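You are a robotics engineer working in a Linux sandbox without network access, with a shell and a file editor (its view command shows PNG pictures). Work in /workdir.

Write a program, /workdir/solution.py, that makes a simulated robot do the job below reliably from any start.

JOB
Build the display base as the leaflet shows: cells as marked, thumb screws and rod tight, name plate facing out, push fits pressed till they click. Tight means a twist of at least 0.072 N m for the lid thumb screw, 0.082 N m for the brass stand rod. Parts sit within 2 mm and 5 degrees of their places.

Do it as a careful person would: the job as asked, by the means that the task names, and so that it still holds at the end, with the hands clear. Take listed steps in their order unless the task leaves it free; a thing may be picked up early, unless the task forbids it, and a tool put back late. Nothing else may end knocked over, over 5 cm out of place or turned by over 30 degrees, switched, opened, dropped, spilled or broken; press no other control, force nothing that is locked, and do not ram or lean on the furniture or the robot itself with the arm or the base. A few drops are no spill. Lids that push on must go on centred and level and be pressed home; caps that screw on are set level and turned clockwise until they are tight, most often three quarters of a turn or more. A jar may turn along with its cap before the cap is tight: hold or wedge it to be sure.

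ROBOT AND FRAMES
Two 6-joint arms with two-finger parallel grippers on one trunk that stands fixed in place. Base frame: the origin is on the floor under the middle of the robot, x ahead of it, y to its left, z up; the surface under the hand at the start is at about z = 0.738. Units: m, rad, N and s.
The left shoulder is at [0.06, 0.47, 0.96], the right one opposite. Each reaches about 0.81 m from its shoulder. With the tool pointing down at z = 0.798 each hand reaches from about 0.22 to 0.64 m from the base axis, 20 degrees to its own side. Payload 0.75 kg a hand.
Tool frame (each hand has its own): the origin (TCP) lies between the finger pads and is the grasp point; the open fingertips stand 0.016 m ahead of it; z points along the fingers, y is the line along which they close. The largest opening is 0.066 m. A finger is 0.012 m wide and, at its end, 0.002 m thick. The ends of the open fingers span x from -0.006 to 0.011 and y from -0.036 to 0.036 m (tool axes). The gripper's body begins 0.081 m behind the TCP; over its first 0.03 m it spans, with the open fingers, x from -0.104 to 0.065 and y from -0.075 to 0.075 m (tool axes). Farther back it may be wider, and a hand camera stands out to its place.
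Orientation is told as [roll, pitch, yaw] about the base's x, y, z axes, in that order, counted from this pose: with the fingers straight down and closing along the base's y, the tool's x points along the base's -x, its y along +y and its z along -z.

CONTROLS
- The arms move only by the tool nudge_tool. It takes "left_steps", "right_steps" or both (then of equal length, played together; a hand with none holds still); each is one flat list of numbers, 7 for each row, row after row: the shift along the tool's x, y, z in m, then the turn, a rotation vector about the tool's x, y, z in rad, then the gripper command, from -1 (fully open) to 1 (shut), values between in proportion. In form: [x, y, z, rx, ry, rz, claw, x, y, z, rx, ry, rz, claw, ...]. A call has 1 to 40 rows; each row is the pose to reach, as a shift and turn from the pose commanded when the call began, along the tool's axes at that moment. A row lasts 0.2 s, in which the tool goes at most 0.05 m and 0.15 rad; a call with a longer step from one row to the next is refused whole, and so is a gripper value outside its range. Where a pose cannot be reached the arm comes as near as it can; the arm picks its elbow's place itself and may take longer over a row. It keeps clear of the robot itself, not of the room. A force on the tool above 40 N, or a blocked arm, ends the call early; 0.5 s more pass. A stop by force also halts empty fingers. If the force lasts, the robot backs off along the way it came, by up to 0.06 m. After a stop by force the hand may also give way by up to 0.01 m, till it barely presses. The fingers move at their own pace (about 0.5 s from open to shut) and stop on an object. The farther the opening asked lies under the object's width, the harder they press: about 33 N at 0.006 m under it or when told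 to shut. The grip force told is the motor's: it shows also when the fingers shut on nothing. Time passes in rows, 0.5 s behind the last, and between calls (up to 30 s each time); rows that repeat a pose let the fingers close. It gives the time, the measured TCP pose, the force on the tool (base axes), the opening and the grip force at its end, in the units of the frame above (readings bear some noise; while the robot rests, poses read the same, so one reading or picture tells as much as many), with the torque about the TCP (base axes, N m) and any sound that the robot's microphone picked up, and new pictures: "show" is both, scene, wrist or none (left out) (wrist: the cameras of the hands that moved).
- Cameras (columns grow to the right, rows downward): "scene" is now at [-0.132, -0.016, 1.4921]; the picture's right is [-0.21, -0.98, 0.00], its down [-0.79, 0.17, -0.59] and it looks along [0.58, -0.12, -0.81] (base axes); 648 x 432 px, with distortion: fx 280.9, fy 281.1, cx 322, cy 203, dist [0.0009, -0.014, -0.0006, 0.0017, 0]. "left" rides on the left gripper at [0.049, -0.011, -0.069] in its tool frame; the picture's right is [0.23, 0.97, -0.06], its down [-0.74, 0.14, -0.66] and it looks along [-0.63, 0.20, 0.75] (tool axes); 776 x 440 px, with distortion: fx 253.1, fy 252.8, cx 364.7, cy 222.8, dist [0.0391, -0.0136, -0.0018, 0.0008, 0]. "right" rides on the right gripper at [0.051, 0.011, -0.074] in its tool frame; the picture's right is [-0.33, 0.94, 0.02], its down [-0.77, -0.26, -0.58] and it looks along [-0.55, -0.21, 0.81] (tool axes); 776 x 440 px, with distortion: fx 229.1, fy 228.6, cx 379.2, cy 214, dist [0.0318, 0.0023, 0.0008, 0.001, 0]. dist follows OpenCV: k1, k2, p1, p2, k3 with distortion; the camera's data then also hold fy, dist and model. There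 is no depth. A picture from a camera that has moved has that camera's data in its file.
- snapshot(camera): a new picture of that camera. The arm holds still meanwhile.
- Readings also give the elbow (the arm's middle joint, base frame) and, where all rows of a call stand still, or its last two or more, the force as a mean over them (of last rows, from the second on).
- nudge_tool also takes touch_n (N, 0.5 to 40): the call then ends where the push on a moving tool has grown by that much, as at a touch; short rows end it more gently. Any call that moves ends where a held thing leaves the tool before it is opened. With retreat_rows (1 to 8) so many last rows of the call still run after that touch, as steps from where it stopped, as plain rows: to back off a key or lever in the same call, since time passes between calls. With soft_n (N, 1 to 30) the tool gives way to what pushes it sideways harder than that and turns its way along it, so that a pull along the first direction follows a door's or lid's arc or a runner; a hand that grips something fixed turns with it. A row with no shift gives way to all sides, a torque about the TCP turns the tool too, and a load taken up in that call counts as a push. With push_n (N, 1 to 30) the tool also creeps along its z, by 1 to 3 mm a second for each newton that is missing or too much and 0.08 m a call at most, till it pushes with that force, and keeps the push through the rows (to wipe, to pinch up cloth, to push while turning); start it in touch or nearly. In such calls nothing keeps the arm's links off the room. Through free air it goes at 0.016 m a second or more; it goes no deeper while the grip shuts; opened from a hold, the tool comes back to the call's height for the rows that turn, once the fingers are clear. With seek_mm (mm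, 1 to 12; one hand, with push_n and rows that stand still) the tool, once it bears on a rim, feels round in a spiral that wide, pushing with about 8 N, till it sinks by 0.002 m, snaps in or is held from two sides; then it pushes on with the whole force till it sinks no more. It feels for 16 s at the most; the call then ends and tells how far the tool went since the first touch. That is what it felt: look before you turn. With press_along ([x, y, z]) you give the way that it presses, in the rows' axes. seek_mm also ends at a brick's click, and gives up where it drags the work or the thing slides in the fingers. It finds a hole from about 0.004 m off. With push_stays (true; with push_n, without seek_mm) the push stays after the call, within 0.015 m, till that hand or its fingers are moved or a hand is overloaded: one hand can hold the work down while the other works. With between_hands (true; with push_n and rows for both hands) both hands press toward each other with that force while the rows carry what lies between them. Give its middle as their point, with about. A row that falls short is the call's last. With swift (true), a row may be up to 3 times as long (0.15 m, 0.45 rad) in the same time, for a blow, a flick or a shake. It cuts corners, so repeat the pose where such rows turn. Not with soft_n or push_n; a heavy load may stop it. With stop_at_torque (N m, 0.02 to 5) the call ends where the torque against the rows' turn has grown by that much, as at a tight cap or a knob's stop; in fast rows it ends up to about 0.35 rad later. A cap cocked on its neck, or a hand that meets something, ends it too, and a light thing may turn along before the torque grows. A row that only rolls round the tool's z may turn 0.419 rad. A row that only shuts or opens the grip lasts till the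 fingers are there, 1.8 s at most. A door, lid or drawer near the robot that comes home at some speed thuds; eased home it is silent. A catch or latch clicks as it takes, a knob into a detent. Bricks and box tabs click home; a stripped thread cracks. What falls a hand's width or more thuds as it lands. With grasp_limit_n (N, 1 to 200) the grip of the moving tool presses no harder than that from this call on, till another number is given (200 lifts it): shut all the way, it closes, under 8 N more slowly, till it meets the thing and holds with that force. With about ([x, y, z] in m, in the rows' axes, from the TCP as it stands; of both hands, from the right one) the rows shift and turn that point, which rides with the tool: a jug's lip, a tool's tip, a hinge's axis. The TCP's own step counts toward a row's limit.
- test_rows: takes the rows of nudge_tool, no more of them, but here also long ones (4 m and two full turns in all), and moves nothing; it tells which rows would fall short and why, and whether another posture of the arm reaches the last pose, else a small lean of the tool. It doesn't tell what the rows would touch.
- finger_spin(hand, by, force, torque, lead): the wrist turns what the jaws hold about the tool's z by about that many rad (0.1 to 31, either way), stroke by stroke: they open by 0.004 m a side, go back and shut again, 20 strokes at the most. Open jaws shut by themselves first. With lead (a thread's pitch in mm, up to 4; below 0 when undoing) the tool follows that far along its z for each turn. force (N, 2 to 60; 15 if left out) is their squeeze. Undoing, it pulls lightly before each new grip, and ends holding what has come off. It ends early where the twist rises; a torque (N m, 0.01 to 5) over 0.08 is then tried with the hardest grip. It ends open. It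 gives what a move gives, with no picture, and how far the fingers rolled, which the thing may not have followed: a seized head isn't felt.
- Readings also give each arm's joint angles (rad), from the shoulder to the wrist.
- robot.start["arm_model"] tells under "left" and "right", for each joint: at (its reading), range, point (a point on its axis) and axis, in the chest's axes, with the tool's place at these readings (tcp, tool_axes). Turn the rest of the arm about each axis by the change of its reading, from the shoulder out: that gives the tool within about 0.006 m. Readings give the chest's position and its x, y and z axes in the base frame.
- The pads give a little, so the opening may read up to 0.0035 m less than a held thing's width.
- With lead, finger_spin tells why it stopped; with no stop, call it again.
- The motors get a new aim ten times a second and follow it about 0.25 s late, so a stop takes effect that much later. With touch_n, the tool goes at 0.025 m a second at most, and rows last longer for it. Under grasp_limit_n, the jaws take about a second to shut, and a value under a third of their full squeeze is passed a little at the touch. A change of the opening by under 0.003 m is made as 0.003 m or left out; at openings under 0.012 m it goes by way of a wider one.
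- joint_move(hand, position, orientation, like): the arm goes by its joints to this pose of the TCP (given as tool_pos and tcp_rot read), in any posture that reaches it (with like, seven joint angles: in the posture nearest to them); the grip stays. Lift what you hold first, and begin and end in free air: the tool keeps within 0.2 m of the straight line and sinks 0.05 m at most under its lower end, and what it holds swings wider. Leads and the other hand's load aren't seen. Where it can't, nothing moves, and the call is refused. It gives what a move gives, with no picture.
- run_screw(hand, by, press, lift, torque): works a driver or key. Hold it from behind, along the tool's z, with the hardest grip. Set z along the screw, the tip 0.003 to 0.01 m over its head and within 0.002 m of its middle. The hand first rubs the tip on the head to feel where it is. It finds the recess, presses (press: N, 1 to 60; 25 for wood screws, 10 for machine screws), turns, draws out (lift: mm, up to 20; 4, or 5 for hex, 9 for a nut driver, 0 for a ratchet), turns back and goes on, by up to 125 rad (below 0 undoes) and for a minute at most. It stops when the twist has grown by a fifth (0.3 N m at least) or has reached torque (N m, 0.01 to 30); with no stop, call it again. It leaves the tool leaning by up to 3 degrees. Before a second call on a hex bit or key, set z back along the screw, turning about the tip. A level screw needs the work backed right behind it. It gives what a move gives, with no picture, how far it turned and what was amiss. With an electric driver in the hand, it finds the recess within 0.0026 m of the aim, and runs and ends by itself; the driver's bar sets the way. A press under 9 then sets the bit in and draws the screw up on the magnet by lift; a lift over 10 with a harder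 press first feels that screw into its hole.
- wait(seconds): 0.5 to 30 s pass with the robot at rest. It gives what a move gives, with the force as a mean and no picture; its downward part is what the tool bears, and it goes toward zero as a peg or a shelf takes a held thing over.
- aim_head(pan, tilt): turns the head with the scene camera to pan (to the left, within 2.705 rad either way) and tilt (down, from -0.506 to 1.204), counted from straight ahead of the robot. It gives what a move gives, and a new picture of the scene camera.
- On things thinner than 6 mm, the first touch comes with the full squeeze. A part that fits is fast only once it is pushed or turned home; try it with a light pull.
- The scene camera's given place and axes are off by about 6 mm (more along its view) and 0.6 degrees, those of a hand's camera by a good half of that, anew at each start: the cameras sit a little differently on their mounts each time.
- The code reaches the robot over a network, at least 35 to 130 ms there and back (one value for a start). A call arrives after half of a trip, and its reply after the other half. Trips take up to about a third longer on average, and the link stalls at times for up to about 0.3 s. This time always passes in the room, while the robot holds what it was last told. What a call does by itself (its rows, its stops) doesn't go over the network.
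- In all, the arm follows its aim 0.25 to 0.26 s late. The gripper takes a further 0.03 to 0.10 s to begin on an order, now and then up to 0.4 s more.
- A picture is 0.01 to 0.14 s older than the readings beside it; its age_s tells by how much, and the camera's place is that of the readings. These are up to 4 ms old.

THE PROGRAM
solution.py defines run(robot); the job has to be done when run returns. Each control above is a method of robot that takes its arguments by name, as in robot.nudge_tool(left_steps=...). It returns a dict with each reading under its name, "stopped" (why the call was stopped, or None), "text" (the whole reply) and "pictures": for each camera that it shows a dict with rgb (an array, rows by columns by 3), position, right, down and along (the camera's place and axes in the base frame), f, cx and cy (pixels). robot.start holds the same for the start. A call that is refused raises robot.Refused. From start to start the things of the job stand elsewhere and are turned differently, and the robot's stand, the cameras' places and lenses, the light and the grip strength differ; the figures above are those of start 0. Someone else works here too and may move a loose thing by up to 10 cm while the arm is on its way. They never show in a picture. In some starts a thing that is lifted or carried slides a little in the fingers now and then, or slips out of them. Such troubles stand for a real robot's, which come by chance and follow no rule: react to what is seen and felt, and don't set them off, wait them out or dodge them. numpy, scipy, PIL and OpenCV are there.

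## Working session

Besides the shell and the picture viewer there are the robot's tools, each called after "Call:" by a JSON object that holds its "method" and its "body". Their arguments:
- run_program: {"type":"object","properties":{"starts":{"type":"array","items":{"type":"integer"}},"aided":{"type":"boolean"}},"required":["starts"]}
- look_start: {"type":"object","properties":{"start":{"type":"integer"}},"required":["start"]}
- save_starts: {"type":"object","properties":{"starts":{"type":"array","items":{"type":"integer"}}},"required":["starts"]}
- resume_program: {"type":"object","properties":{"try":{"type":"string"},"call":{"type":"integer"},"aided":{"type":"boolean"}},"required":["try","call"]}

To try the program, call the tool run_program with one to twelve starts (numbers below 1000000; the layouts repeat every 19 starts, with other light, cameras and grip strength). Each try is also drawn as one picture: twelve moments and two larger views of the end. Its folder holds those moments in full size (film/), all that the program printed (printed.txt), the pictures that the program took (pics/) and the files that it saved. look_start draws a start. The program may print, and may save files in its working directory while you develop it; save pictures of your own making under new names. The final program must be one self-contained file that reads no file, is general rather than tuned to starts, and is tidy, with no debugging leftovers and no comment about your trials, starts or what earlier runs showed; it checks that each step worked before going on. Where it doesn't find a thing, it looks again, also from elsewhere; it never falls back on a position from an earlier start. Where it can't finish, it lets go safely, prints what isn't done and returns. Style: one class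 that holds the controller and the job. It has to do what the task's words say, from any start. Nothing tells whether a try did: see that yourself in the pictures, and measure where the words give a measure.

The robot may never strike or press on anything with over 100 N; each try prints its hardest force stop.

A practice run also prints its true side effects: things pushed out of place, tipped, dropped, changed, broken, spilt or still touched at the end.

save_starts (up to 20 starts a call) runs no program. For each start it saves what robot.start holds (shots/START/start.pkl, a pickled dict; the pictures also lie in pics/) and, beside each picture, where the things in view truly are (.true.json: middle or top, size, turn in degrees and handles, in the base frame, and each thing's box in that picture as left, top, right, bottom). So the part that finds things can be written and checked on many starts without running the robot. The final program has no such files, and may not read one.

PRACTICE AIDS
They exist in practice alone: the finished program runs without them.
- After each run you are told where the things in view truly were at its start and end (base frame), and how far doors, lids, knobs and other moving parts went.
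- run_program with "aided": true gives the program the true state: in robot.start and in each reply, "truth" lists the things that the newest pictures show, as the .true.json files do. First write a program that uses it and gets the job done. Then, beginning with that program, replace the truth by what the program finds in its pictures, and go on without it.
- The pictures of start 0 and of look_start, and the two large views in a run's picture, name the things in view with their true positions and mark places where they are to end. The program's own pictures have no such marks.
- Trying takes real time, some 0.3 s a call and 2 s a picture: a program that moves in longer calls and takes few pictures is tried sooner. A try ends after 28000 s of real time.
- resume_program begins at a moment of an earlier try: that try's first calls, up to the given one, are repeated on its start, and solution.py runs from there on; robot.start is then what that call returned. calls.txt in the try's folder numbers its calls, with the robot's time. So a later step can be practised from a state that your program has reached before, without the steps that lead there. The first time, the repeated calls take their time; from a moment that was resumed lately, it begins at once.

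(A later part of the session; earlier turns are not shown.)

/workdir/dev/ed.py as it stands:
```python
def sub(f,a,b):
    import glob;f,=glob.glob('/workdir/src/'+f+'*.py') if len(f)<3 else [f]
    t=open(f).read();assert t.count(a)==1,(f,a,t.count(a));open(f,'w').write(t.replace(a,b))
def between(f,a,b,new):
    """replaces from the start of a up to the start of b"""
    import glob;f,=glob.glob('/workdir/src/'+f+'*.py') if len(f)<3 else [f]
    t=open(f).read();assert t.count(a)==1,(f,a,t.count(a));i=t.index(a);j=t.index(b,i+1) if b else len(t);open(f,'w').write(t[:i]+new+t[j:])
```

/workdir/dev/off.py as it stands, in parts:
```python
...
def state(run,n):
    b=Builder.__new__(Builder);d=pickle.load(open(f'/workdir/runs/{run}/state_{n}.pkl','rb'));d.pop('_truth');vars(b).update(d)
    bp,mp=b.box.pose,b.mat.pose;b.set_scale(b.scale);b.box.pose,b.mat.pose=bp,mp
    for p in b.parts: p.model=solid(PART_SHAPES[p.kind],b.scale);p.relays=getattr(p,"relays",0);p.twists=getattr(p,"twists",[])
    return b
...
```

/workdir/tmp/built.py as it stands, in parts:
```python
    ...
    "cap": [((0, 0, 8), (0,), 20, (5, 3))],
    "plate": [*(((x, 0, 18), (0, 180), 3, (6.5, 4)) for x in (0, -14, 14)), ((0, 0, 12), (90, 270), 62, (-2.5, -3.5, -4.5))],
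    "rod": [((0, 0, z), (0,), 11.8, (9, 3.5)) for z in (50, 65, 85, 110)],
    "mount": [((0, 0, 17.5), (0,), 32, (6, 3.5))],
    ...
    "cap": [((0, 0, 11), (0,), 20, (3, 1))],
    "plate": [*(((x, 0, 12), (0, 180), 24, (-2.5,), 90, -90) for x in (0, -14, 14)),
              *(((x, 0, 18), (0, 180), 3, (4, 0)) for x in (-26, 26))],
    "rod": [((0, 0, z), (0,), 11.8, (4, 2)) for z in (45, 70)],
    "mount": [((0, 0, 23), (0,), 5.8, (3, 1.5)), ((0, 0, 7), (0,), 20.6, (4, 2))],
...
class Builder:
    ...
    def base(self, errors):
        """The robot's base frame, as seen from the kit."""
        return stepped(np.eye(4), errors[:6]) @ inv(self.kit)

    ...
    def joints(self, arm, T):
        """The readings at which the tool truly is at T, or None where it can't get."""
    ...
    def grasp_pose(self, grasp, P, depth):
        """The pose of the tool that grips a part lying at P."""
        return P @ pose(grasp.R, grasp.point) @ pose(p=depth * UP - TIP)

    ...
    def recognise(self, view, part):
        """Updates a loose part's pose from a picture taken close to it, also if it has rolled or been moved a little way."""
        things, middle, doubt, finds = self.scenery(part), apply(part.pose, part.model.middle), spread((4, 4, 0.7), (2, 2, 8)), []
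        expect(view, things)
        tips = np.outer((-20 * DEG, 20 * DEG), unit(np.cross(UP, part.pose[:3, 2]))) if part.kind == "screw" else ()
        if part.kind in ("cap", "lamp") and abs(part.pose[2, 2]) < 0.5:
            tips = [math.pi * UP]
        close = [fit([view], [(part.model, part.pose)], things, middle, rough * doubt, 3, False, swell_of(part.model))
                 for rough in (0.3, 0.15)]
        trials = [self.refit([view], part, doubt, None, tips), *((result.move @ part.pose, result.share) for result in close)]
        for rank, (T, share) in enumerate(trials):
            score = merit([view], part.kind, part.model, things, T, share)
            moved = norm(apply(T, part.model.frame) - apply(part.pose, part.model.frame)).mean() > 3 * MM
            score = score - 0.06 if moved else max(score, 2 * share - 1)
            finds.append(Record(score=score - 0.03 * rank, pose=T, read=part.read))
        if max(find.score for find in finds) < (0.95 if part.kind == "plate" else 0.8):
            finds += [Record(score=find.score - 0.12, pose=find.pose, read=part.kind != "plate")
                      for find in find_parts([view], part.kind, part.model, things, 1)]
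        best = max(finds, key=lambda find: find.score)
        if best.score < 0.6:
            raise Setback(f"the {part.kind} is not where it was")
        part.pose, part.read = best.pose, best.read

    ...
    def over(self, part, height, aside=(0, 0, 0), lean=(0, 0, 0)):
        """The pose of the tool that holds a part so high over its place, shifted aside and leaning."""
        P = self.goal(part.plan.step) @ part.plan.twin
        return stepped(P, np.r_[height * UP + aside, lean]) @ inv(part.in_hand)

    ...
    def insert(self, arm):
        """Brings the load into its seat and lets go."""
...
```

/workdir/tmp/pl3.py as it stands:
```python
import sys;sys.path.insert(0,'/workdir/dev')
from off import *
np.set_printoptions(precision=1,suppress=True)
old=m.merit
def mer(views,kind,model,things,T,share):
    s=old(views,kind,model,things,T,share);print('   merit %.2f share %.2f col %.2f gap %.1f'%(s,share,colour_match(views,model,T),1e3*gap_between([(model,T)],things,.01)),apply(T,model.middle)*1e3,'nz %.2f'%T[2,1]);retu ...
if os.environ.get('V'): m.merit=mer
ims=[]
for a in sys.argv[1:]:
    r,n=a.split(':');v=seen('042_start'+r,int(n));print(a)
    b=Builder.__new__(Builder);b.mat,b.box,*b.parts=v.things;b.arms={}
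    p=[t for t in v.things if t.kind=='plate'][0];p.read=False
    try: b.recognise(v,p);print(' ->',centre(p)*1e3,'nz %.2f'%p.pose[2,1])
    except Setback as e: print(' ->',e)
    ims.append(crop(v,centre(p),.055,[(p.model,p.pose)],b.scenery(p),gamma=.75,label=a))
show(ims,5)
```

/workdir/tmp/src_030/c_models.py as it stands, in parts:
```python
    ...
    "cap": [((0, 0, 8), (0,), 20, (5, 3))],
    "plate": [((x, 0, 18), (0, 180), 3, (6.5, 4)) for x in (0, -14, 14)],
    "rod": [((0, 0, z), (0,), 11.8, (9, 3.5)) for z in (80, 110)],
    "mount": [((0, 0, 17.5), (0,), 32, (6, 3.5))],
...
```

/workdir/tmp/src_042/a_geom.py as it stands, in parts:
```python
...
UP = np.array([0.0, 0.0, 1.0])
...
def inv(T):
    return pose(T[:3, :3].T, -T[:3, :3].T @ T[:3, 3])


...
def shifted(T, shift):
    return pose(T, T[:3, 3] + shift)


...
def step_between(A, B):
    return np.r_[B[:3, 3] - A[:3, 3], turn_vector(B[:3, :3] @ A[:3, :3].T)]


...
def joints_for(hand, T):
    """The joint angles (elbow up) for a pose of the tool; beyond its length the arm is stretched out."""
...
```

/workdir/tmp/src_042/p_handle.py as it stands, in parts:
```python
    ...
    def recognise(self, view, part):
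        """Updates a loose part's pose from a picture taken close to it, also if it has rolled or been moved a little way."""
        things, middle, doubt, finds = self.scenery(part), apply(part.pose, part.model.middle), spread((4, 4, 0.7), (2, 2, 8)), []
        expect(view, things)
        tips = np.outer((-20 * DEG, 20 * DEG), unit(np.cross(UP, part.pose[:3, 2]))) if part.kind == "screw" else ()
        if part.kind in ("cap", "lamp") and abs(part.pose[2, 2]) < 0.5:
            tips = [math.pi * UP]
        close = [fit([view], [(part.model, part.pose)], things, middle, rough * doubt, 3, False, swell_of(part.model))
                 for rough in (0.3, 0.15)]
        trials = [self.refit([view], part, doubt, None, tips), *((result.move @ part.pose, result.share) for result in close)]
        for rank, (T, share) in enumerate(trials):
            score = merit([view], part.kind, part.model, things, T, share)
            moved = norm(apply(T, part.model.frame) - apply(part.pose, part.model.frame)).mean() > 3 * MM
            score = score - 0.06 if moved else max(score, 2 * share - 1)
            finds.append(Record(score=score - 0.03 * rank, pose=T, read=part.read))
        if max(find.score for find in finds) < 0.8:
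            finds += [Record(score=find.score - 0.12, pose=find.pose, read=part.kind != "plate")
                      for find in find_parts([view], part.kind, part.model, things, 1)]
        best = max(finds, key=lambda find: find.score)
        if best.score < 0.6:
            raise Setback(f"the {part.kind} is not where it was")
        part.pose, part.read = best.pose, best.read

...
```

```bash
cd /workdir && export OMP_NUM_THREADS=1 OPENBLAS_NUM_THREADS=1 && PYTHONPATH=dev python - <<'E'
from ed import *
sub('p','''        if max(find.score for find in finds) < 0.8:''','''        if max(find.score for find in finds) < (0.95 if part.kind == "plate" else 0.8):''')
E
python tmp/pl3.py 21:273; grep -n "^JOINT_" src/a_geom.py; cat > tmp/pl5.py <<'E'
import sys;sys.path.insert(0,'/workdir/dev')
from off import *
np.set_printoptions(precision=2,suppress=True)
b=state('042_start46',128);arm=b.arms['right'];p=arm.load
T0=b.grasp_pose(p.plan.grasp,p.plan.end,p.plan.depth);print('planned',b.joints(arm,T0),b.joints(arm,shifted(T0,.04*UP)))
for h in (0,.02,.038):
    T=b.over(p,h);print(h,step_between(T0,T)*U,b.joints(arm,T),joints_for('right',inv(b.base(arm.errors))@T))
E
python tmp/pl5.py
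```

```text
21:273
 -> [ 37.4 -93.2   0.6] nz -1.00
104:JOINT_LOW = np.array([-3.0, -1.7, 0.42, -2.6, 0.2, -3.03])
105:JOINT_HIGH = np.array([3.0, 1.2, 2.9, 2.6, 2.15, 3.03])
planned [ 0.6   1.2   0.57  0.42  2.02 -2.51] [ 0.6   1.14  0.55  0.44  2.09 -2.47]
0 [ 1.05  2.75 -4.06 -3.32  0.14  0.48] None [ 0.57  1.35  0.31  0.51  2.18 -2.44]
0.02 [ 1.05  2.75 15.94 -3.32  0.14  0.48] None [ 0.57  1.31  0.32  0.51  2.2  -2.43]
0.038 [ 1.05  2.75 33.94 -3.32  0.14  0.48] None [ 0.57  1.29  0.31  0.53  2.23 -2.41]
```

```bash
cd /workdir && export OMP_NUM_THREADS=1 OPENBLAS_NUM_THREADS=1 && cat tmp/z8.py && PYTHONPATH=dev python - <<'E'
from ed import *
sub('c','''    "plate": [*(((x, 0, 18), (0, 180), 3, (6.5, 4)) for x in (0, -14, 14)), ((0, 0, 12), (90, 270), 62, (-2.5, -3.5, -4.5))],
''','''    "plate": [((x, 0, 18), (0, 180), 3, (6.5, 4)) for x in (0, -14, 14)],
''')
sub('c','''    "plate": [*(((x, 0, 12), (0, 180), 24, (-2.5,), 90, -90) for x in (0, -14, 14)),
              *(((x, 0, 18), (0, 180), 3, (4, 0)) for x in (-26, 26))],
''','''    "plate": [*(((x, 0, 12), (0, 180), 24, (-2.5,), 90, -90) for x in (0, -14, 14)),
              *(((x, 0, 18), (0, 180), 3, (4, 0)) for x in (-26, 26)), ((0, 0, 12), (90, 270), 62, (-2.5, -3.5, -4.5))],
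''')
E
(timeout 560 python tmp/z8.py 3 4 6 8 15 > tmp/o1.txt &  timeout 560 python tmp/z8.py 7 2 9 12 0 > tmp/o2.txt; wait); cut -c1-220 tmp/o1.txt tmp/o2.txt
```

```text
import sys;sys.path.insert(0,'/workdir/dev')
from off import *
def desc(b,p,plan): return f"{plan.arm.hand[0]}w{plan.grasp.width/b.scale*1e3:.0f} {plan.cost:.1f}"+','.join(f"{round(math.asin(b.grasp_pose(plan.grasp,S,0)[2,0])/DEG):+d}" for S in (plan.start,plan.end))+f"@{plan.end[0,3]*1e3:.0f},{plan.end[1,3]*1e3:.0f}"
for st in map(int,sys.argv[1:]):
    b,V,P=gt(st);b.parts=P;rng=np.random.default_rng(st)
    for a in b.arms.values(): a.fix=np.eye(4)
    for p in P: p.step=None
    for step in STEPS:
        p=b.loose(step.kind)[0]
        if step.kind=='plate': break
        p.pose=b.goal(step);p.step=step
    P0=p.pose
    for face in FACES['plate'][1:]:
      for j in (0,12,int(rng.integers(24))):
        p.pose=shifted(rest_poses('plate',p.model,face,24)[j],np.array([.24,-.145,0]) if j%12==0 else np.array([rng.uniform(-.1,.05),-.095,0]));p.relays=0;s='';t=time.time()
        for k in range(5):
            pl=b.route(p,b.goal(step))
            if not pl: s+='NONE';break
            s+=desc(b,p,pl)
            if pl.final: break
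            s+=' > ';p.pose=pl.end;p.relays+=1
        print(st,'up' if face[2,1]<0 else 'down',j*15,s,'%.0fs'%(time.time()-t),flush=True)
3 up 0 rw24 6.3+7,+7@-71,-120 > rw62 6.1-45,+45@233,-114 > rw3 0.0+0,+0@-35,-38 7s
3 up 180 rw24 6.3+7,+7@-52,-112 > rw62 6.1-45,+45@233,-114 > rw3 0.0+0,+0@-35,-38 6s
3 up 285 rw24 6.2+0,+0@-71,-120 > rw62 6.1-45,+45@233,-114 > rw3 0.0+0,+0@-35,-38 7s
3 down 0 rw24 6.3+7,+7@-52,-112 > rw62 6.1-45,+45@233,-114 > rw3 0.0+0,+0@-35,-38 6s
3 down 180 rw24 6.3+7,+7@-71,-120 > rw62 6.1-45,+45@233,-114 > rw3 0.0+0,+0@-35,-38 6s
3 down 30 rw24 6.2+0,+0@-52,-112 > rw62 6.1-45,+45@233,-114 > rw3 0.0+0,+0@-35,-38 6s
4 up 0 rw24 6.3+7,+7@-71,-120 > rw62 6.2-45,+45@234,-115 > rw3 0.1+0,+0@-35,-38 7s
4 up 180 rw24 6.3+7,+7@-52,-112 > rw62 6.2-45,+45@234,-115 > rw3 0.1+0,+0@-35,-38 6s
4 up 255 rw24 6.2+0,+0@-71,-120 > rw62 6.2-45,+45@234,-115 > rw3 0.1+0,+0@-35,-38 7s
4 down 0 rw24 6.3+7,+7@-52,-112 > rw62 6.2-45,+45@234,-115 > rw3 0.1+0,+0@-35,-38 6s
4 down 180 rw24 6.3+7,+7@-71,-120 > rw62 6.2-45,+45@234,-115 > rw3 0.1+0,+0@-35,-38 7s
4 down 330 rw62 5.2-45,+45@234,-115 > rw3 0.1+0,+0@-35,-38 1s
6 up 0 rw24 6.2+0,+0@-52,-112 > rw62 6.2-45,+45@227,-111 > rw3 0.0+0,+0@-34,-37 6s
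6 up 180 rw24 6.2+0,+0@-52,-112 > rw62 6.2-45,+45@227,-111 > rw3 0.0+0,+0@-34,-37 5s
6 up 150 rw62 5.2-45,+45@227,-111 > rw3 0.0+0,+0@-34,-37 1s
6 down 0 rw24 6.2+0,+0@-52,-112 > rw62 6.2-45,+45@227,-111 > rw3 0.0+0,+0@-34,-37 5s
6 down 180 rw24 6.2+0,+0@-52,-112 > rw62 6.2-45,+45@227,-111 > rw3 0.0+0,+0@-34,-37 6s
6 down 180 rw24 6.2+0,+0@-52,-112 > rw62 6.2-45,+45@227,-111 > rw3 0.0+0,+0@-34,-37 6s
8 up 0 rw24 6.3+7,+7@-71,-120 > rw62 6.2-45,+45@229,-112 > rw3 0.0+0,+0@-35,-37 7s
8 up 180 rw24 6.2+7,+7@-127,-37 > rw62 6.1-45,+45@229,-112 > rw3 0.0+0,+0@-35,-37 6s
8 up 255 rw24 6.2+0,+0@-71,-120 > rw62 6.2-45,+45@229,-112 > rw3 0.0+0,+0@-35,-37 7s
8 down 0 rw24 6.2+7,+7@-127,-37 > rw62 6.1-45,+45@229,-112 > rw3 0.0+0,+0@-35,-37 6s
8 down 180 rw24 6.2+7,+7@-71,-120 > rw62 6.1-45,+45@229,-112 > rw3 0.0+0,+0@-35,-37 7s
8 down 105 rw24 6.2+0,+0@-71,-120 > rw62 6.1-45,+45@229,-112 > rw3 0.0+0,+0@-35,-37 7s
15 up 0 rw62 5.6+38,-52@228,-112 > rw3 0.7+22,+22@-34,-37 1s
15 up 180 rw62 5.6-38,+52@228,-112 > rw3 0.7+22,+22@-34,-37 1s
15 up 330 rw24 6.6+0,+0@49,-120 > rw62 6.6-38,+52@228,-112 > rw3 0.7+22,+22@-34,-37 6s
15 down 0 rw62 5.6-38,+52@228,-112 > rw3 0.7+22,+22@-34,-37 1s
15 down 180 rw62 5.6+38,-52@228,-112 > rw3 0.7+22,+22@-34,-37 1s
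15 down 240 lw24 6.6+0,+0@-71,-120 > rw62 6.5-38,+52@228,-112 > rw3 0.7+22,+22@-34,-37 6s
7 up 0 rw62 5.2+38,-52@240,-118 > rw3 0.1-7,-7@-36,-39 1s
7 up 180 rw24 6.2+0,+0@53,-112 > rw62 6.2+38,-52@240,-118 > rw3 0.1-7,-7@-36,-39 7s
7 up 330 rw24 6.2+0,+0@33,-120 > rw62 6.2+38,-52@240,-118 > rw3 0.1-7,-7@-36,-39 8s
7 down 0 rw24 6.2+0,+0@53,-112 > rw62 6.2+38,-52@240,-118 > rw3 0.1-7,-7@-36,-39 7s
7 down 180 rw62 5.1+38,-52@240,-118 > rw3 0.1-7,-7@-36,-39 1s
7 down 225 rw24 6.2+0,+0@53,-112 > rw62 6.2+38,-52@240,-118 > rw3 0.1-7,-7@-36,-39 7s
2 up 0 rw62 5.2+38,-52@231,-113 > rw3 0.0+0,+0@-35,-38 1s
2 up 180 rw24 6.2+0,+0@68,-112 > rw62 6.1-45,+45@231,-113 > rw3 0.0+0,+0@-35,-38 6s
2 up 300 rw24 6.2+0,+0@49,-120 > rw62 6.2-45,+45@231,-113 > rw3 0.0+0,+0@-35,-38 8s
2 down 0 rw24 6.1+0,+0@68,-112 > rw62 6.1-45,+45@231,-113 > rw3 0.0+0,+0@-35,-38 7s
2 down 180 rw62 5.2+38,-52@231,-113 > rw3 0.0+0,+0@-35,-38 1s
2 down 90 rw24 6.2+0,+0@49,-120 > rw62 6.1-45,+45@231,-113 > rw3 0.0+0,+0@-35,-38 8s
9 up 0 rw62 5.0+38,-52@227,-111 > rw3 0.0+0,+0@-34,-37 1s
9 up 180 rw24 6.1+0,+0@101,-120 > rw62 6.0+38,-52@227,-111 > rw3 0.0+0,+0@-34,-37 7s
9 up 150 rw24 6.0+0,+0@101,-120 > rw62 6.0+38,-52@227,-111 > rw3 0.0+0,+0@-34,-37 7s
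9 down 0 rw24 6.0+0,+0@101,-120 > rw62 6.0+38,-52@227,-111 > rw3 0.0+0,+0@-34,-37 7s
9 down 180 rw62 5.0+38,-52@227,-111 > rw3 0.0+0,+0@-34,-37 1s
9 down 300 rw24 6.0+0,+0@101,-120 > rw62 6.0+38,-52@227,-111 > rw3 0.0+0,+0@-34,-37 7s
12 up 0 rw62 5.2+38,-52@235,-115 > rw3 0.0+0,+0@-35,-38 1s
12 up 180 rw24 6.4+0,+0@53,-112 > rw62 6.1-45,+45@235,-115 > rw3 0.0+0,+0@-35,-38 7s
12 up 210 rw62 5.2-45,+45@235,-115 > rw3 0.0+0,+0@-35,-38 1s
12 down 0 rw24 6.1+0,+0@53,-112 > rw62 6.1-45,+45@235,-115 > rw3 0.0+0,+0@-35,-38 7s
12 down 180 rw62 5.2+38,-52@235,-115 > rw3 0.0+0,+0@-35,-38 1s
12 down 90 lw24 6.5+0,+0@-143,-127 > rw62 6.5-45,+45@235,-115 > rw3 0.0+0,+0@-35,-38 7s
0 up 0 rw24 5.9+0,+0@23,-112 > rw62 5.9-38,+52@239,-117 > rw3 0.0+0,+0@-36,-39 6s
0 up 180 rw62 5.2-38,+52@239,-117 > rw3 0.0+0,+0@-36,-39 1s
0 up 300 rw24 5.9+0,+0@3,-120 > rw62 5.9-38,+52@239,-117 > rw3 0.0+0,+0@-36,-39 7s
0 down 0 rw62 5.2-38,+52@239,-117 > rw3 0.0+0,+0@-36,-39 1s
0 down 180 rw24 6.1+0,+0@23,-112 > rw62 5.9-38,+52@239,-117 > rw3 0.0+0,+0@-36,-39 6s
0 down 225 rw24 6.1+0,+0@23,-112 > rw62 5.9-38,+52@239,-117 > rw3 0.0+0,+0@-36,-39 6s
```

Call:
{"method": "run_program", "body": {"starts": [83,21,25,34,31,22,46,47], "aided": true}}

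```text
start 83: the program ran to its end; ended at 986 s after 499 calls; force stops 0; side effects: none; picture: runs/043_start83/film.png
truly, at the start (base frame, m): base lid middle [0.537, -0.292, 0.749], turned -79.0 degrees; name plate middle [0.357, -0.325, 0.752], turned 89.0 degrees; battery cell middle [0.349, 0.171, 0.747], turned 68.0 degrees; battery cell middle [0.449, 0.161, 0.747], turned -153.0 degrees; battery cell middle [0.488, 0.272, 0.747], turned -175.0 degrees; dimmer board middle [0.408, 0.318, 0.756], turned 16.0 degrees; flasher module middle [0.42, 0.086, 0.745], turned -58.0 degrees; lid thumb screw middle [0.34, -0.236, 0.748], turned 113.0 degrees; lid thumb screw middle [0.419, -0.257, 0.748], turned 0.0 degrees; dimmer cap middle [0.585, 0.342, 0.739], turned -8.0 degrees; uplight lamp middle [0.393, -0.145, 0.75], turned -127.0 degrees; uplight lamp middle [0.462, -0.373, 0.75], turned -66.0 degrees; brass stand rod middle [0.533, 0.272, 0.808], turned 70.0 degrees; hull mount middle [0.586, 0.054, 0.754], turned 21.0 degrees; display base box middle [0.492, -0.067, 0.757], turned -89.0 degrees; display base board middle [0.472, -0.068, 0.749], turned -89.0 degrees
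truly, at the end (base frame, m): base lid middle [0.495, -0.067, 0.778], turned -88.0 degrees; name plate middle [0.454, -0.032, 0.785], turned -88.0 degrees; battery cell middle [0.349, 0.172, 0.747], turned 69.0 degrees; battery cell middle [0.451, 0.163, 0.747], turned -153.0 degrees; battery cell middle [0.49, 0.271, 0.747], turned -175.0 degrees; dimmer board middle [0.409, 0.319, 0.756], turned 16.0 degrees; flasher module middle [0.423, 0.087, 0.745], turned -58.0 degrees; lid thumb screw middle [0.359, -0.258, 0.748], turned -144.0 degrees; lid thumb screw middle [0.421, -0.254, 0.746], turned 28.0 degrees; dimmer cap middle [0.585, 0.342, 0.739], turned -8.0 degrees; uplight lamp middle [0.399, -0.145, 0.75], turned -126.0 degrees; uplight lamp middle [0.468, -0.372, 0.75], turned -65.0 degrees; brass stand rod middle [0.535, 0.274, 0.808], turned 71.0 degrees; hull mount middle [0.589, 0.057, 0.754], turned 22.0 degrees; yellow duster middle [0.441, -0.648, 0.75], its own corners [[0.518, -0.582, 0.732], [0.536, -0.692, 0.732], [0.424, -0.607, 0.771], [0.383, -0.539, 0.733]], 23% lying open
round 0 calls 98 undone 0 TRUE [-35.7 -39.4  45. ] yaw -89.0 tilt 0 box [0.493, -0.067] -89.0
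round 1 calls 187 undone 0 TRUE [-36.4 -39.8  45. ] yaw -88.0 tilt 0 box [0.496, -0.066] -88.0
round 2 calls 75 undone 0 TRUE [-36.1 -39.2  45. ] yaw -88.0 tilt 0 box [0.495, -0.066] -87.0
calls 499 real 1531 wall 1370 cpu 104 failed [] undone [] setbacks 2

start 21: the program ran to its end; ended at 871 s after 421 calls; force stops 0; side effects: none; picture: runs/043_start21/film.png
truly, at the start (base frame, m): base lid middle [0.473, -0.264, 0.752], turned 83.0 degrees; name plate middle [0.3, -0.295, 0.755], turned 76.0 degrees; battery cell middle [0.484, 0.189, 0.751], turned -78.0 degrees; battery cell middle [0.315, -0.172, 0.751], turned 9.0 degrees; battery cell middle [0.283, 0.22, 0.751], turned -80.0 degrees; dimmer board middle [0.345, 0.21, 0.765], turned -165.0 degrees; flasher module middle [0.46, 0.311, 0.749], turned -179.0 degrees; lid thumb screw middle [0.395, -0.247, 0.751], turned -31.0 degrees; lid thumb screw middle [0.298, -0.235, 0.751], turned 99.0 degrees; dimmer cap middle [0.416, 0.296, 0.751], turned 100.0 degrees; uplight lamp middle [0.423, -0.4, 0.754], turned -128.0 degrees; uplight lamp middle [0.357, -0.243, 0.754], turned -92.0 degrees; brass stand rod middle [0.474, 0.271, 0.809], turned -89.0 degrees; hull mount middle [0.544, -0.078, 0.757], turned -19.0 degrees; display base box middle [0.434, -0.055, 0.76], turned -89.0 degrees; display base board middle [0.416, -0.056, 0.752], turned -89.0 degrees
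truly, at the end (base frame, m): base lid middle [0.439, -0.053, 0.78], turned -88.0 degrees; name plate middle [0.4, -0.02, 0.787], turned -88.0 degrees; battery cell middle [0.487, 0.191, 0.751], turned -77.0 degrees; battery cell middle [0.318, -0.173, 0.751], turned 9.0 degrees; battery cell middle [0.285, 0.22, 0.751], turned -80.0 degrees; dimmer board middle [0.349, 0.211, 0.765], turned -166.0 degrees; flasher module middle [0.461, 0.313, 0.749], turned -179.0 degrees; lid thumb screw middle [0.387, -0.231, 0.752], turned -139.0 degrees; lid thumb screw middle [0.313, -0.254, 0.752], turned -153.0 degrees; dimmer cap middle [0.417, 0.297, 0.751], turned 100.0 degrees; uplight lamp middle [0.429, -0.399, 0.754], turned -128.0 degrees; uplight lamp middle [0.362, -0.233, 0.754], turned -91.0 degrees; brass stand rod middle [0.476, 0.273, 0.809], turned -88.0 degrees; hull mount middle [0.548, -0.077, 0.757], turned -19.0 degrees; yellow duster middle [0.384, -0.636, 0.754], its own corners [[0.461, -0.57, 0.736], [0.48, -0.68, 0.736], [0.367, -0.595, 0.775], [0.326, -0.527, 0.737]], 23% lying open
round 0 calls 107 undone 0 TRUE [-34.7 -38.4  43. ] yaw -89.0 tilt 0 box [0.435, -0.055] -89.0
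round 1 calls 101 undone 0 TRUE [-34.3 -37.8  43. ] yaw -89.0 tilt 0 box [0.437, -0.054] -88.0
round 2 calls 89 undone 0 TRUE [-35.3 -37.8  43. ] yaw -88.0 tilt 0 box [0.439, -0.054] -88.0
calls 421 real 1351 wall 1225 cpu 86 failed [] undone [] setbacks 0

start 25: the program ran to its end; ended at 1153 s after 584 calls; force stops 0; side effects: none; picture: runs/043_start25/film.png
truly, at the start (base frame, m): base lid middle [0.487, -0.394, 0.752], turned -75.0 degrees; name plate middle [0.334, -0.414, 0.755], turned 97.0 degrees; battery cell middle [0.436, 0.219, 0.742], turned -173.0 degrees; battery cell middle [0.447, 0.093, 0.75], turned 113.0 degrees; battery cell middle [0.303, 0.002, 0.75], turned -138.0 degrees; dimmer board middle [0.353, 0.184, 0.759], turned -46.0 degrees; flasher module middle [0.506, 0.1, 0.748], turned 118.0 degrees; lid thumb screw middle [0.358, -0.486, 0.751], turned -134.0 degrees; lid thumb screw middle [0.302, -0.437, 0.751], turned 168.0 degrees; dimmer cap middle [0.351, -0.348, 0.751], turned 59.0 degrees; uplight lamp middle [0.348, 0.083, 0.753], turned 71.0 degrees; uplight lamp middle [0.384, -0.38, 0.753], turned 150.0 degrees; brass stand rod middle [0.5, 0.132, 0.808], turned -90.0 degrees; hull mount middle [0.56, -0.134, 0.756], turned 22.0 degrees; display base box middle [0.456, -0.187, 0.759], turned -90.0 degrees; display base board middle [0.437, -0.187, 0.752], turned -90.0 degrees
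truly, at the end (base frame, m): base lid middle [0.458, -0.187, 0.779], turned -89.0 degrees; name plate middle [0.421, -0.152, 0.786], turned -89.0 degrees; battery cell middle [0.436, 0.219, 0.742], turned -173.0 degrees; battery cell middle [0.448, 0.094, 0.75], turned 114.0 degrees; battery cell middle [0.304, 0.002, 0.75], turned -138.0 degrees; dimmer board middle [0.353, 0.184, 0.759], turned -45.0 degrees; flasher module middle [0.507, 0.101, 0.748], turned 119.0 degrees; lid thumb screw middle [0.383, -0.508, 0.751], turned -134.0 degrees; lid thumb screw middle [0.31, -0.406, 0.751], turned 168.0 degrees; dimmer cap middle [0.354, -0.348, 0.751], turned 59.0 degrees; uplight lamp middle [0.348, 0.083, 0.753], turned 72.0 degrees; uplight lamp middle [0.387, -0.379, 0.753], turned 150.0 degrees; brass stand rod middle [0.5, 0.133, 0.808], turned -89.0 degrees; hull mount middle [0.562, -0.133, 0.756], turned 22.0 degrees; yellow duster middle [0.397, -0.767, 0.754], its own corners [[0.475, -0.702, 0.736], [0.492, -0.813, 0.736], [0.381, -0.726, 0.775], [0.341, -0.657, 0.737]], 23% lying open
round 0 calls 110 undone 0 TRUE [-34. -37.  42.] yaw -90.0 tilt 0 box [0.456, -0.187] -90.0
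round 1 calls 190 undone 0 TRUE [-34.7 -37.4  42. ] yaw -90.0 tilt 0 box [0.457, -0.187] -89.0
round 2 calls 91 undone 0 TRUE [-35.6 -36.4  42. ] yaw -89.0 tilt 0 box [0.458, -0.187] -89.0
calls 584 real 1875 wall 1664 cpu 146 failed [] undone [] setbacks 1

start 34: the program ran to its end; ended at 752 s after 350 calls; force stops 0; side effects: none; picture: runs/043_start34/film.png
truly, at the start (base frame, m): base lid middle [0.565, -0.319, 0.76], turned -128.0 degrees; name plate middle [0.382, -0.236, 0.763], turned 88.0 degrees; battery cell middle [0.527, 0.202, 0.758], turned 176.0 degrees; battery cell middle [0.417, 0.286, 0.758], turned -59.0 degrees; battery cell middle [0.514, 0.383, 0.75], turned 3.0 degrees; dimmer board middle [0.619, 0.373, 0.762], turned 95.0 degrees; flasher module middle [0.413, 0.345, 0.756], turned 8.0 degrees; lid thumb screw middle [0.426, -0.244, 0.759], turned 65.0 degrees; lid thumb screw middle [0.538, -0.133, 0.759], turned 60.0 degrees; dimmer cap middle [0.422, -0.292, 0.759], turned 46.0 degrees; uplight lamp middle [0.405, 0.229, 0.761], turned 137.0 degrees; uplight lamp middle [0.363, -0.294, 0.761], turned -49.0 degrees; brass stand rod middle [0.595, 0.295, 0.816], turned -95.0 degrees; hull mount middle [0.627, 0.056, 0.764], turned -91.0 degrees; display base box middle [0.522, -0.02, 0.767], turned -95.0 degrees; display base board middle [0.504, -0.019, 0.76], turned -95.0 degrees
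truly, at the end (base frame, m): base lid middle [0.522, -0.019, 0.787], turned -94.0 degrees; name plate middle [0.488, 0.018, 0.794], turned -94.0 degrees; battery cell middle [0.528, 0.204, 0.758], turned 176.0 degrees; battery cell middle [0.419, 0.287, 0.758], turned -59.0 degrees; battery cell middle [0.514, 0.383, 0.75], turned 3.0 degrees; dimmer board middle [0.621, 0.375, 0.762], turned 94.0 degrees; flasher module middle [0.415, 0.346, 0.756], turned 8.0 degrees; lid thumb screw middle [0.441, -0.249, 0.759], turned 65.0 degrees; lid thumb screw middle [0.553, -0.139, 0.759], turned 60.0 degrees; dimmer cap middle [0.424, -0.291, 0.759], turned 46.0 degrees; uplight lamp middle [0.407, 0.23, 0.761], turned 137.0 degrees; uplight lamp middle [0.365, -0.292, 0.761], turned -49.0 degrees; brass stand rod middle [0.596, 0.296, 0.816], turned -95.0 degrees; hull mount middle [0.629, 0.058, 0.764], turned -91.0 degrees; yellow duster middle [0.413, -0.593, 0.762], its own corners [[0.497, -0.535, 0.744], [0.504, -0.647, 0.744], [0.401, -0.55, 0.783], [0.367, -0.478, 0.745]], 23% lying open
round 0 calls 72 undone 0 TRUE [-35.5 -36.6  42. ] yaw -94.0 tilt 0 box [0.524, -0.019] -94.0
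round 1 calls 74 undone 0 TRUE [-34.5 -36.5  42. ] yaw -94.0 tilt 0 box [0.522, -0.02] -94.0
round 2 calls 79 undone 0 TRUE [-35.5 -37.6  42. ] yaw -94.0 tilt 0 box [0.523, -0.02] -94.0
calls 350 real 1069 wall 960 cpu 68 failed [] undone [] setbacks 2

start 31: the program ran to its end; ended at 686 s after 333 calls; force stops 0; side effects: none; picture: runs/043_start31/film.png
truly, at the start (base frame, m): base lid middle [0.513, -0.306, 0.762], turned -82.0 degrees; name plate middle [0.357, -0.319, 0.765], turned 78.0 degrees; battery cell middle [0.538, 0.272, 0.76], turned -41.0 degrees; battery cell middle [0.419, 0.283, 0.76], turned 168.0 degrees; battery cell middle [0.476, 0.268, 0.76], turned 69.0 degrees; dimmer board middle [0.387, 0.156, 0.774], turned -27.0 degrees; flasher module middle [0.396, 0.057, 0.759], turned -80.0 degrees; lid thumb screw middle [0.311, -0.248, 0.761], turned 82.0 degrees; lid thumb screw middle [0.391, -0.414, 0.761], turned -67.0 degrees; dimmer cap middle [0.312, -0.328, 0.761], turned 117.0 degrees; uplight lamp middle [0.349, -0.264, 0.764], turned -82.0 degrees; uplight lamp middle [0.514, 0.213, 0.764], turned 12.0 degrees; brass stand rod middle [0.532, 0.237, 0.82], turned 17.0 degrees; hull mount middle [0.573, -0.19, 0.767], turned 97.0 degrees; display base box middle [0.468, -0.091, 0.77], turned -93.0 degrees; display base board middle [0.449, -0.09, 0.762], turned -93.0 degrees
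truly, at the end (base frame, m): base lid middle [0.467, -0.091, 0.79], turned -93.0 degrees; name plate middle [0.43, -0.054, 0.798], turned -93.0 degrees; battery cell middle [0.538, 0.272, 0.761], turned -41.0 degrees; battery cell middle [0.419, 0.283, 0.761], turned 168.0 degrees; battery cell middle [0.476, 0.268, 0.761], turned 69.0 degrees; dimmer board middle [0.386, 0.156, 0.774], turned -27.0 degrees; flasher module middle [0.396, 0.057, 0.759], turned -80.0 degrees; lid thumb screw middle [0.308, -0.248, 0.761], turned 82.0 degrees; lid thumb screw middle [0.404, -0.409, 0.762], turned -67.0 degrees; dimmer cap middle [0.312, -0.328, 0.761], turned 117.0 degrees; uplight lamp middle [0.349, -0.264, 0.764], turned -82.0 degrees; uplight lamp middle [0.514, 0.213, 0.764], turned 12.0 degrees; brass stand rod middle [0.532, 0.237, 0.82], turned 17.0 degrees; hull mount middle [0.573, -0.19, 0.767], turned 97.0 degrees; yellow duster middle [0.377, -0.667, 0.764], its own corners [[0.458, -0.606, 0.746], [0.469, -0.717, 0.746], [0.363, -0.624, 0.785], [0.326, -0.553, 0.747]], 23% lying open
round 0 calls 41 undone 0 TRUE [-35.  -38.9  44. ] yaw -93.0 tilt 0 box [0.468, -0.091] -93.0
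round 1 calls 41 undone 0 TRUE [-36.  -38.9  44. ] yaw -93.0 tilt 0 box [0.468, -0.091] -93.0
round 2 calls 88 undone 0 TRUE [-35.  -39.9  44. ] yaw -93.0 tilt 0 box [0.468, -0.091] -93.0
calls 333 real 977 wall 867 cpu 68 failed [] undone [] setbacks 3

start 22: the program ran to its end; ended at 696 s after 306 calls; force stops 0; side effects: none; picture: runs/043_start22/film.png
truly, at the start (base frame, m): base lid middle [0.468, -0.391, 0.75], turned -86.0 degrees; name plate middle [0.318, -0.405, 0.753], turned 84.0 degrees; battery cell middle [0.413, 0.017, 0.751], turned 5.0 degrees; battery cell middle [0.49, 0.01, 0.748], turned 171.0 degrees; battery cell middle [0.534, 0.201, 0.748], turned 132.0 degrees; dimmer board middle [0.415, 0.239, 0.753], turned -59.0 degrees; flasher module middle [0.312, 0.132, 0.747], turned 158.0 degrees; lid thumb screw middle [0.326, -0.295, 0.749], turned 100.0 degrees; lid thumb screw middle [0.295, -0.374, 0.749], turned 154.0 degrees; dimmer cap middle [0.378, -0.385, 0.749], turned 122.0 degrees; uplight lamp middle [0.34, 0.059, 0.752], turned 159.0 degrees; uplight lamp middle [0.343, -0.513, 0.752], turned -32.0 degrees; brass stand rod middle [0.484, 0.157, 0.807], turned -89.0 degrees; hull mount middle [0.587, 0.15, 0.746], turned -95.0 degrees; display base box middle [0.44, -0.172, 0.758], turned -89.0 degrees; display base board middle [0.421, -0.172, 0.75], turned -89.0 degrees
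truly, at the end (base frame, m): base lid middle [0.44, -0.172, 0.778], turned -89.0 degrees; name plate middle [0.315, -0.405, 0.747], turned 91.0 degrees; battery cell middle [0.413, 0.017, 0.751], turned 5.0 degrees; battery cell middle [0.49, 0.01, 0.749], turned 171.0 degrees; battery cell middle [0.534, 0.201, 0.748], turned 132.0 degrees; dimmer board middle [0.415, 0.239, 0.753], turned -59.0 degrees; flasher module middle [0.313, 0.132, 0.747], turned 158.0 degrees; lid thumb screw middle [0.317, -0.297, 0.749], turned 100.0 degrees; lid thumb screw middle [0.292, -0.381, 0.749], turned 154.0 degrees; dimmer cap middle [0.383, -0.461, 0.749], turned 122.0 degrees; uplight lamp middle [0.34, 0.059, 0.752], turned 159.0 degrees; uplight lamp middle [0.343, -0.513, 0.752], turned -32.0 degrees; brass stand rod middle [0.484, 0.157, 0.807], turned -89.0 degrees; hull mount middle [0.587, 0.15, 0.746], turned -95.0 degrees; yellow duster middle [0.384, -0.752, 0.752], its own corners [[0.462, -0.686, 0.734], [0.48, -0.797, 0.734], [0.368, -0.71, 0.773], [0.327, -0.642, 0.735]], 23% lying open
round 0 calls 211 undone 1 
calls 306 real 903 wall 735 cpu 118 failed [] undone ['plate'] setbacks 5

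start 46: the program ran to its end; ended at 1486 s after 766 calls; force stops 0; side effects: none; picture: runs/043_start46/film.png
truly, at the start (base frame, m): base lid middle [0.482, -0.447, 0.761], turned -105.0 degrees; name plate middle [0.321, -0.398, 0.764], turned 102.0 degrees; battery cell middle [0.287, 0.091, 0.759], turned -126.0 degrees; battery cell middle [0.344, 0.042, 0.759], turned -141.0 degrees; battery cell middle [0.474, 0.072, 0.759], turned 76.0 degrees; dimmer board middle [0.38, 0.151, 0.772], turned -166.0 degrees; flasher module middle [0.55, 0.228, 0.749], turned -34.0 degrees; lid thumb screw middle [0.411, 0.0, 0.76], turned 0.0 degrees; lid thumb screw middle [0.353, -0.367, 0.76], turned -167.0 degrees; dimmer cap middle [0.478, 0.207, 0.754], turned -178.0 degrees; uplight lamp middle [0.37, -0.395, 0.763], turned 38.0 degrees; uplight lamp middle [0.368, -0.488, 0.763], turned 150.0 degrees; brass stand rod middle [0.482, 0.144, 0.817], turned -89.0 degrees; hull mount middle [0.589, -0.045, 0.757], turned -77.0 degrees; display base box middle [0.441, -0.178, 0.769], turned -89.0 degrees; display base board middle [0.423, -0.179, 0.761], turned -89.0 degrees
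truly, at the end (base frame, m): base lid middle [0.444, -0.177, 0.788], turned -89.0 degrees; name plate middle [0.406, -0.143, 0.796], turned -89.0 degrees; battery cell middle [0.289, 0.091, 0.759], turned -126.0 degrees; battery cell middle [0.345, 0.042, 0.76], turned -141.0 degrees; battery cell middle [0.474, 0.073, 0.76], turned 76.0 degrees; dimmer board middle [0.381, 0.152, 0.772], turned -166.0 degrees; flasher module middle [0.55, 0.228, 0.749], turned -34.0 degrees; lid thumb screw middle [0.385, -0.374, 0.76], turned -166.0 degrees; dimmer cap middle [0.478, 0.207, 0.754], turned -178.0 degrees; uplight lamp middle [0.373, -0.395, 0.763], turned 38.0 degrees; uplight lamp middle [0.371, -0.488, 0.763], turned 150.0 degrees; brass stand rod middle [0.483, 0.145, 0.817], turned -89.0 degrees; hull mount middle [0.589, -0.045, 0.757], turned -77.0 degrees; yellow duster middle [0.39, -0.759, 0.763], its own corners [[0.467, -0.693, 0.745], [0.485, -0.803, 0.745], [0.373, -0.718, 0.785], [0.332, -0.649, 0.746]], 23% lying open
round 0 calls 114 undone 0 TRUE [-34.7 -37.4  43. ] yaw -89.0 tilt 0 box [0.442, -0.178] -89.0
round 1 calls 75 undone 0 TRUE [-33.6 -36.4  43. ] yaw -89.0 tilt 0 box [0.442, -0.178] -89.0
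round 2 calls 430 undone 0 TRUE [-35.7 -37.4  43. ] yaw -89.0 tilt 0 box [0.444, -0.178] -89.0
calls 766 real 1917 wall 1611 cpu 249 failed [] undone [] setbacks 3

start 47: the program ran to its end; ended at 1119 s after 542 calls; force stops 0; side effects: none; picture: runs/043_start47/film.png
truly, at the start (base frame, m): base lid middle [0.446, -0.296, 0.751], turned -67.0 degrees; name plate middle [0.3, -0.259, 0.754], turned 91.0 degrees; battery cell middle [0.443, 0.238, 0.749], turned 176.0 degrees; battery cell middle [0.395, 0.339, 0.749], turned 23.0 degrees; battery cell middle [0.348, 0.125, 0.75], turned -104.0 degrees; dimmer board middle [0.359, 0.264, 0.764], turned -116.0 degrees; flasher module middle [0.258, 0.204, 0.748], turned 8.0 degrees; lid thumb screw middle [0.383, -0.362, 0.75], turned 125.0 degrees; lid thumb screw middle [0.261, -0.232, 0.75], turned 1.0 degrees; dimmer cap middle [0.548, 0.348, 0.742], turned 62.0 degrees; uplight lamp middle [0.442, -0.184, 0.753], turned -153.0 degrees; uplight lamp middle [0.403, -0.188, 0.753], turned -166.0 degrees; brass stand rod middle [0.444, 0.293, 0.807], turned -89.0 degrees; hull mount middle [0.518, 0.105, 0.756], turned -173.0 degrees; display base box middle [0.406, -0.029, 0.759], turned -89.0 degrees; display base board middle [0.387, -0.029, 0.751], turned -89.0 degrees
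truly, at the end (base frame, m): base lid middle [0.406, -0.027, 0.778], turned -89.0 degrees; name plate middle [0.271, -0.116, 0.744], turned 179.0 degrees; battery cell middle [0.443, 0.239, 0.75], turned 176.0 degrees; battery cell middle [0.395, 0.341, 0.749], turned 23.0 degrees; battery cell middle [0.349, 0.127, 0.75], turned -105.0 degrees; dimmer board middle [0.361, 0.267, 0.764], turned -116.0 degrees; flasher module middle [0.258, 0.206, 0.748], turned 8.0 degrees; lid thumb screw middle [0.368, -0.372, 0.751], turned 126.0 degrees; lid thumb screw middle [0.261, -0.25, 0.751], turned 1.0 degrees; uplight lamp middle [0.442, -0.182, 0.753], turned -153.0 degrees; uplight lamp middle [0.403, -0.186, 0.753], turned -166.0 degrees; brass stand rod middle [0.445, 0.295, 0.807], turned -89.0 degrees; hull mount middle [0.519, 0.107, 0.756], turned -173.0 degrees; yellow duster middle [0.358, -0.609, 0.753], its own corners [[0.435, -0.543, 0.736], [0.454, -0.653, 0.736], [0.341, -0.568, 0.775], [0.299, -0.5, 0.736]], 23% lying open
round 0 calls 129 undone 0 TRUE [-33.7 -38.4  43. ] yaw -88.0 tilt 0 box [0.406, -0.029] -89.0
round 1 calls 166 undone 0 TRUE [-33.7 -37.4  43. ] yaw -89.0 tilt 0 box [0.406, -0.026] -89.0
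round 2 calls 132 undone 1 
calls 542 real 1470 wall 1259 cpu 156 failed [] undone ['plate'] setbacks 10
```

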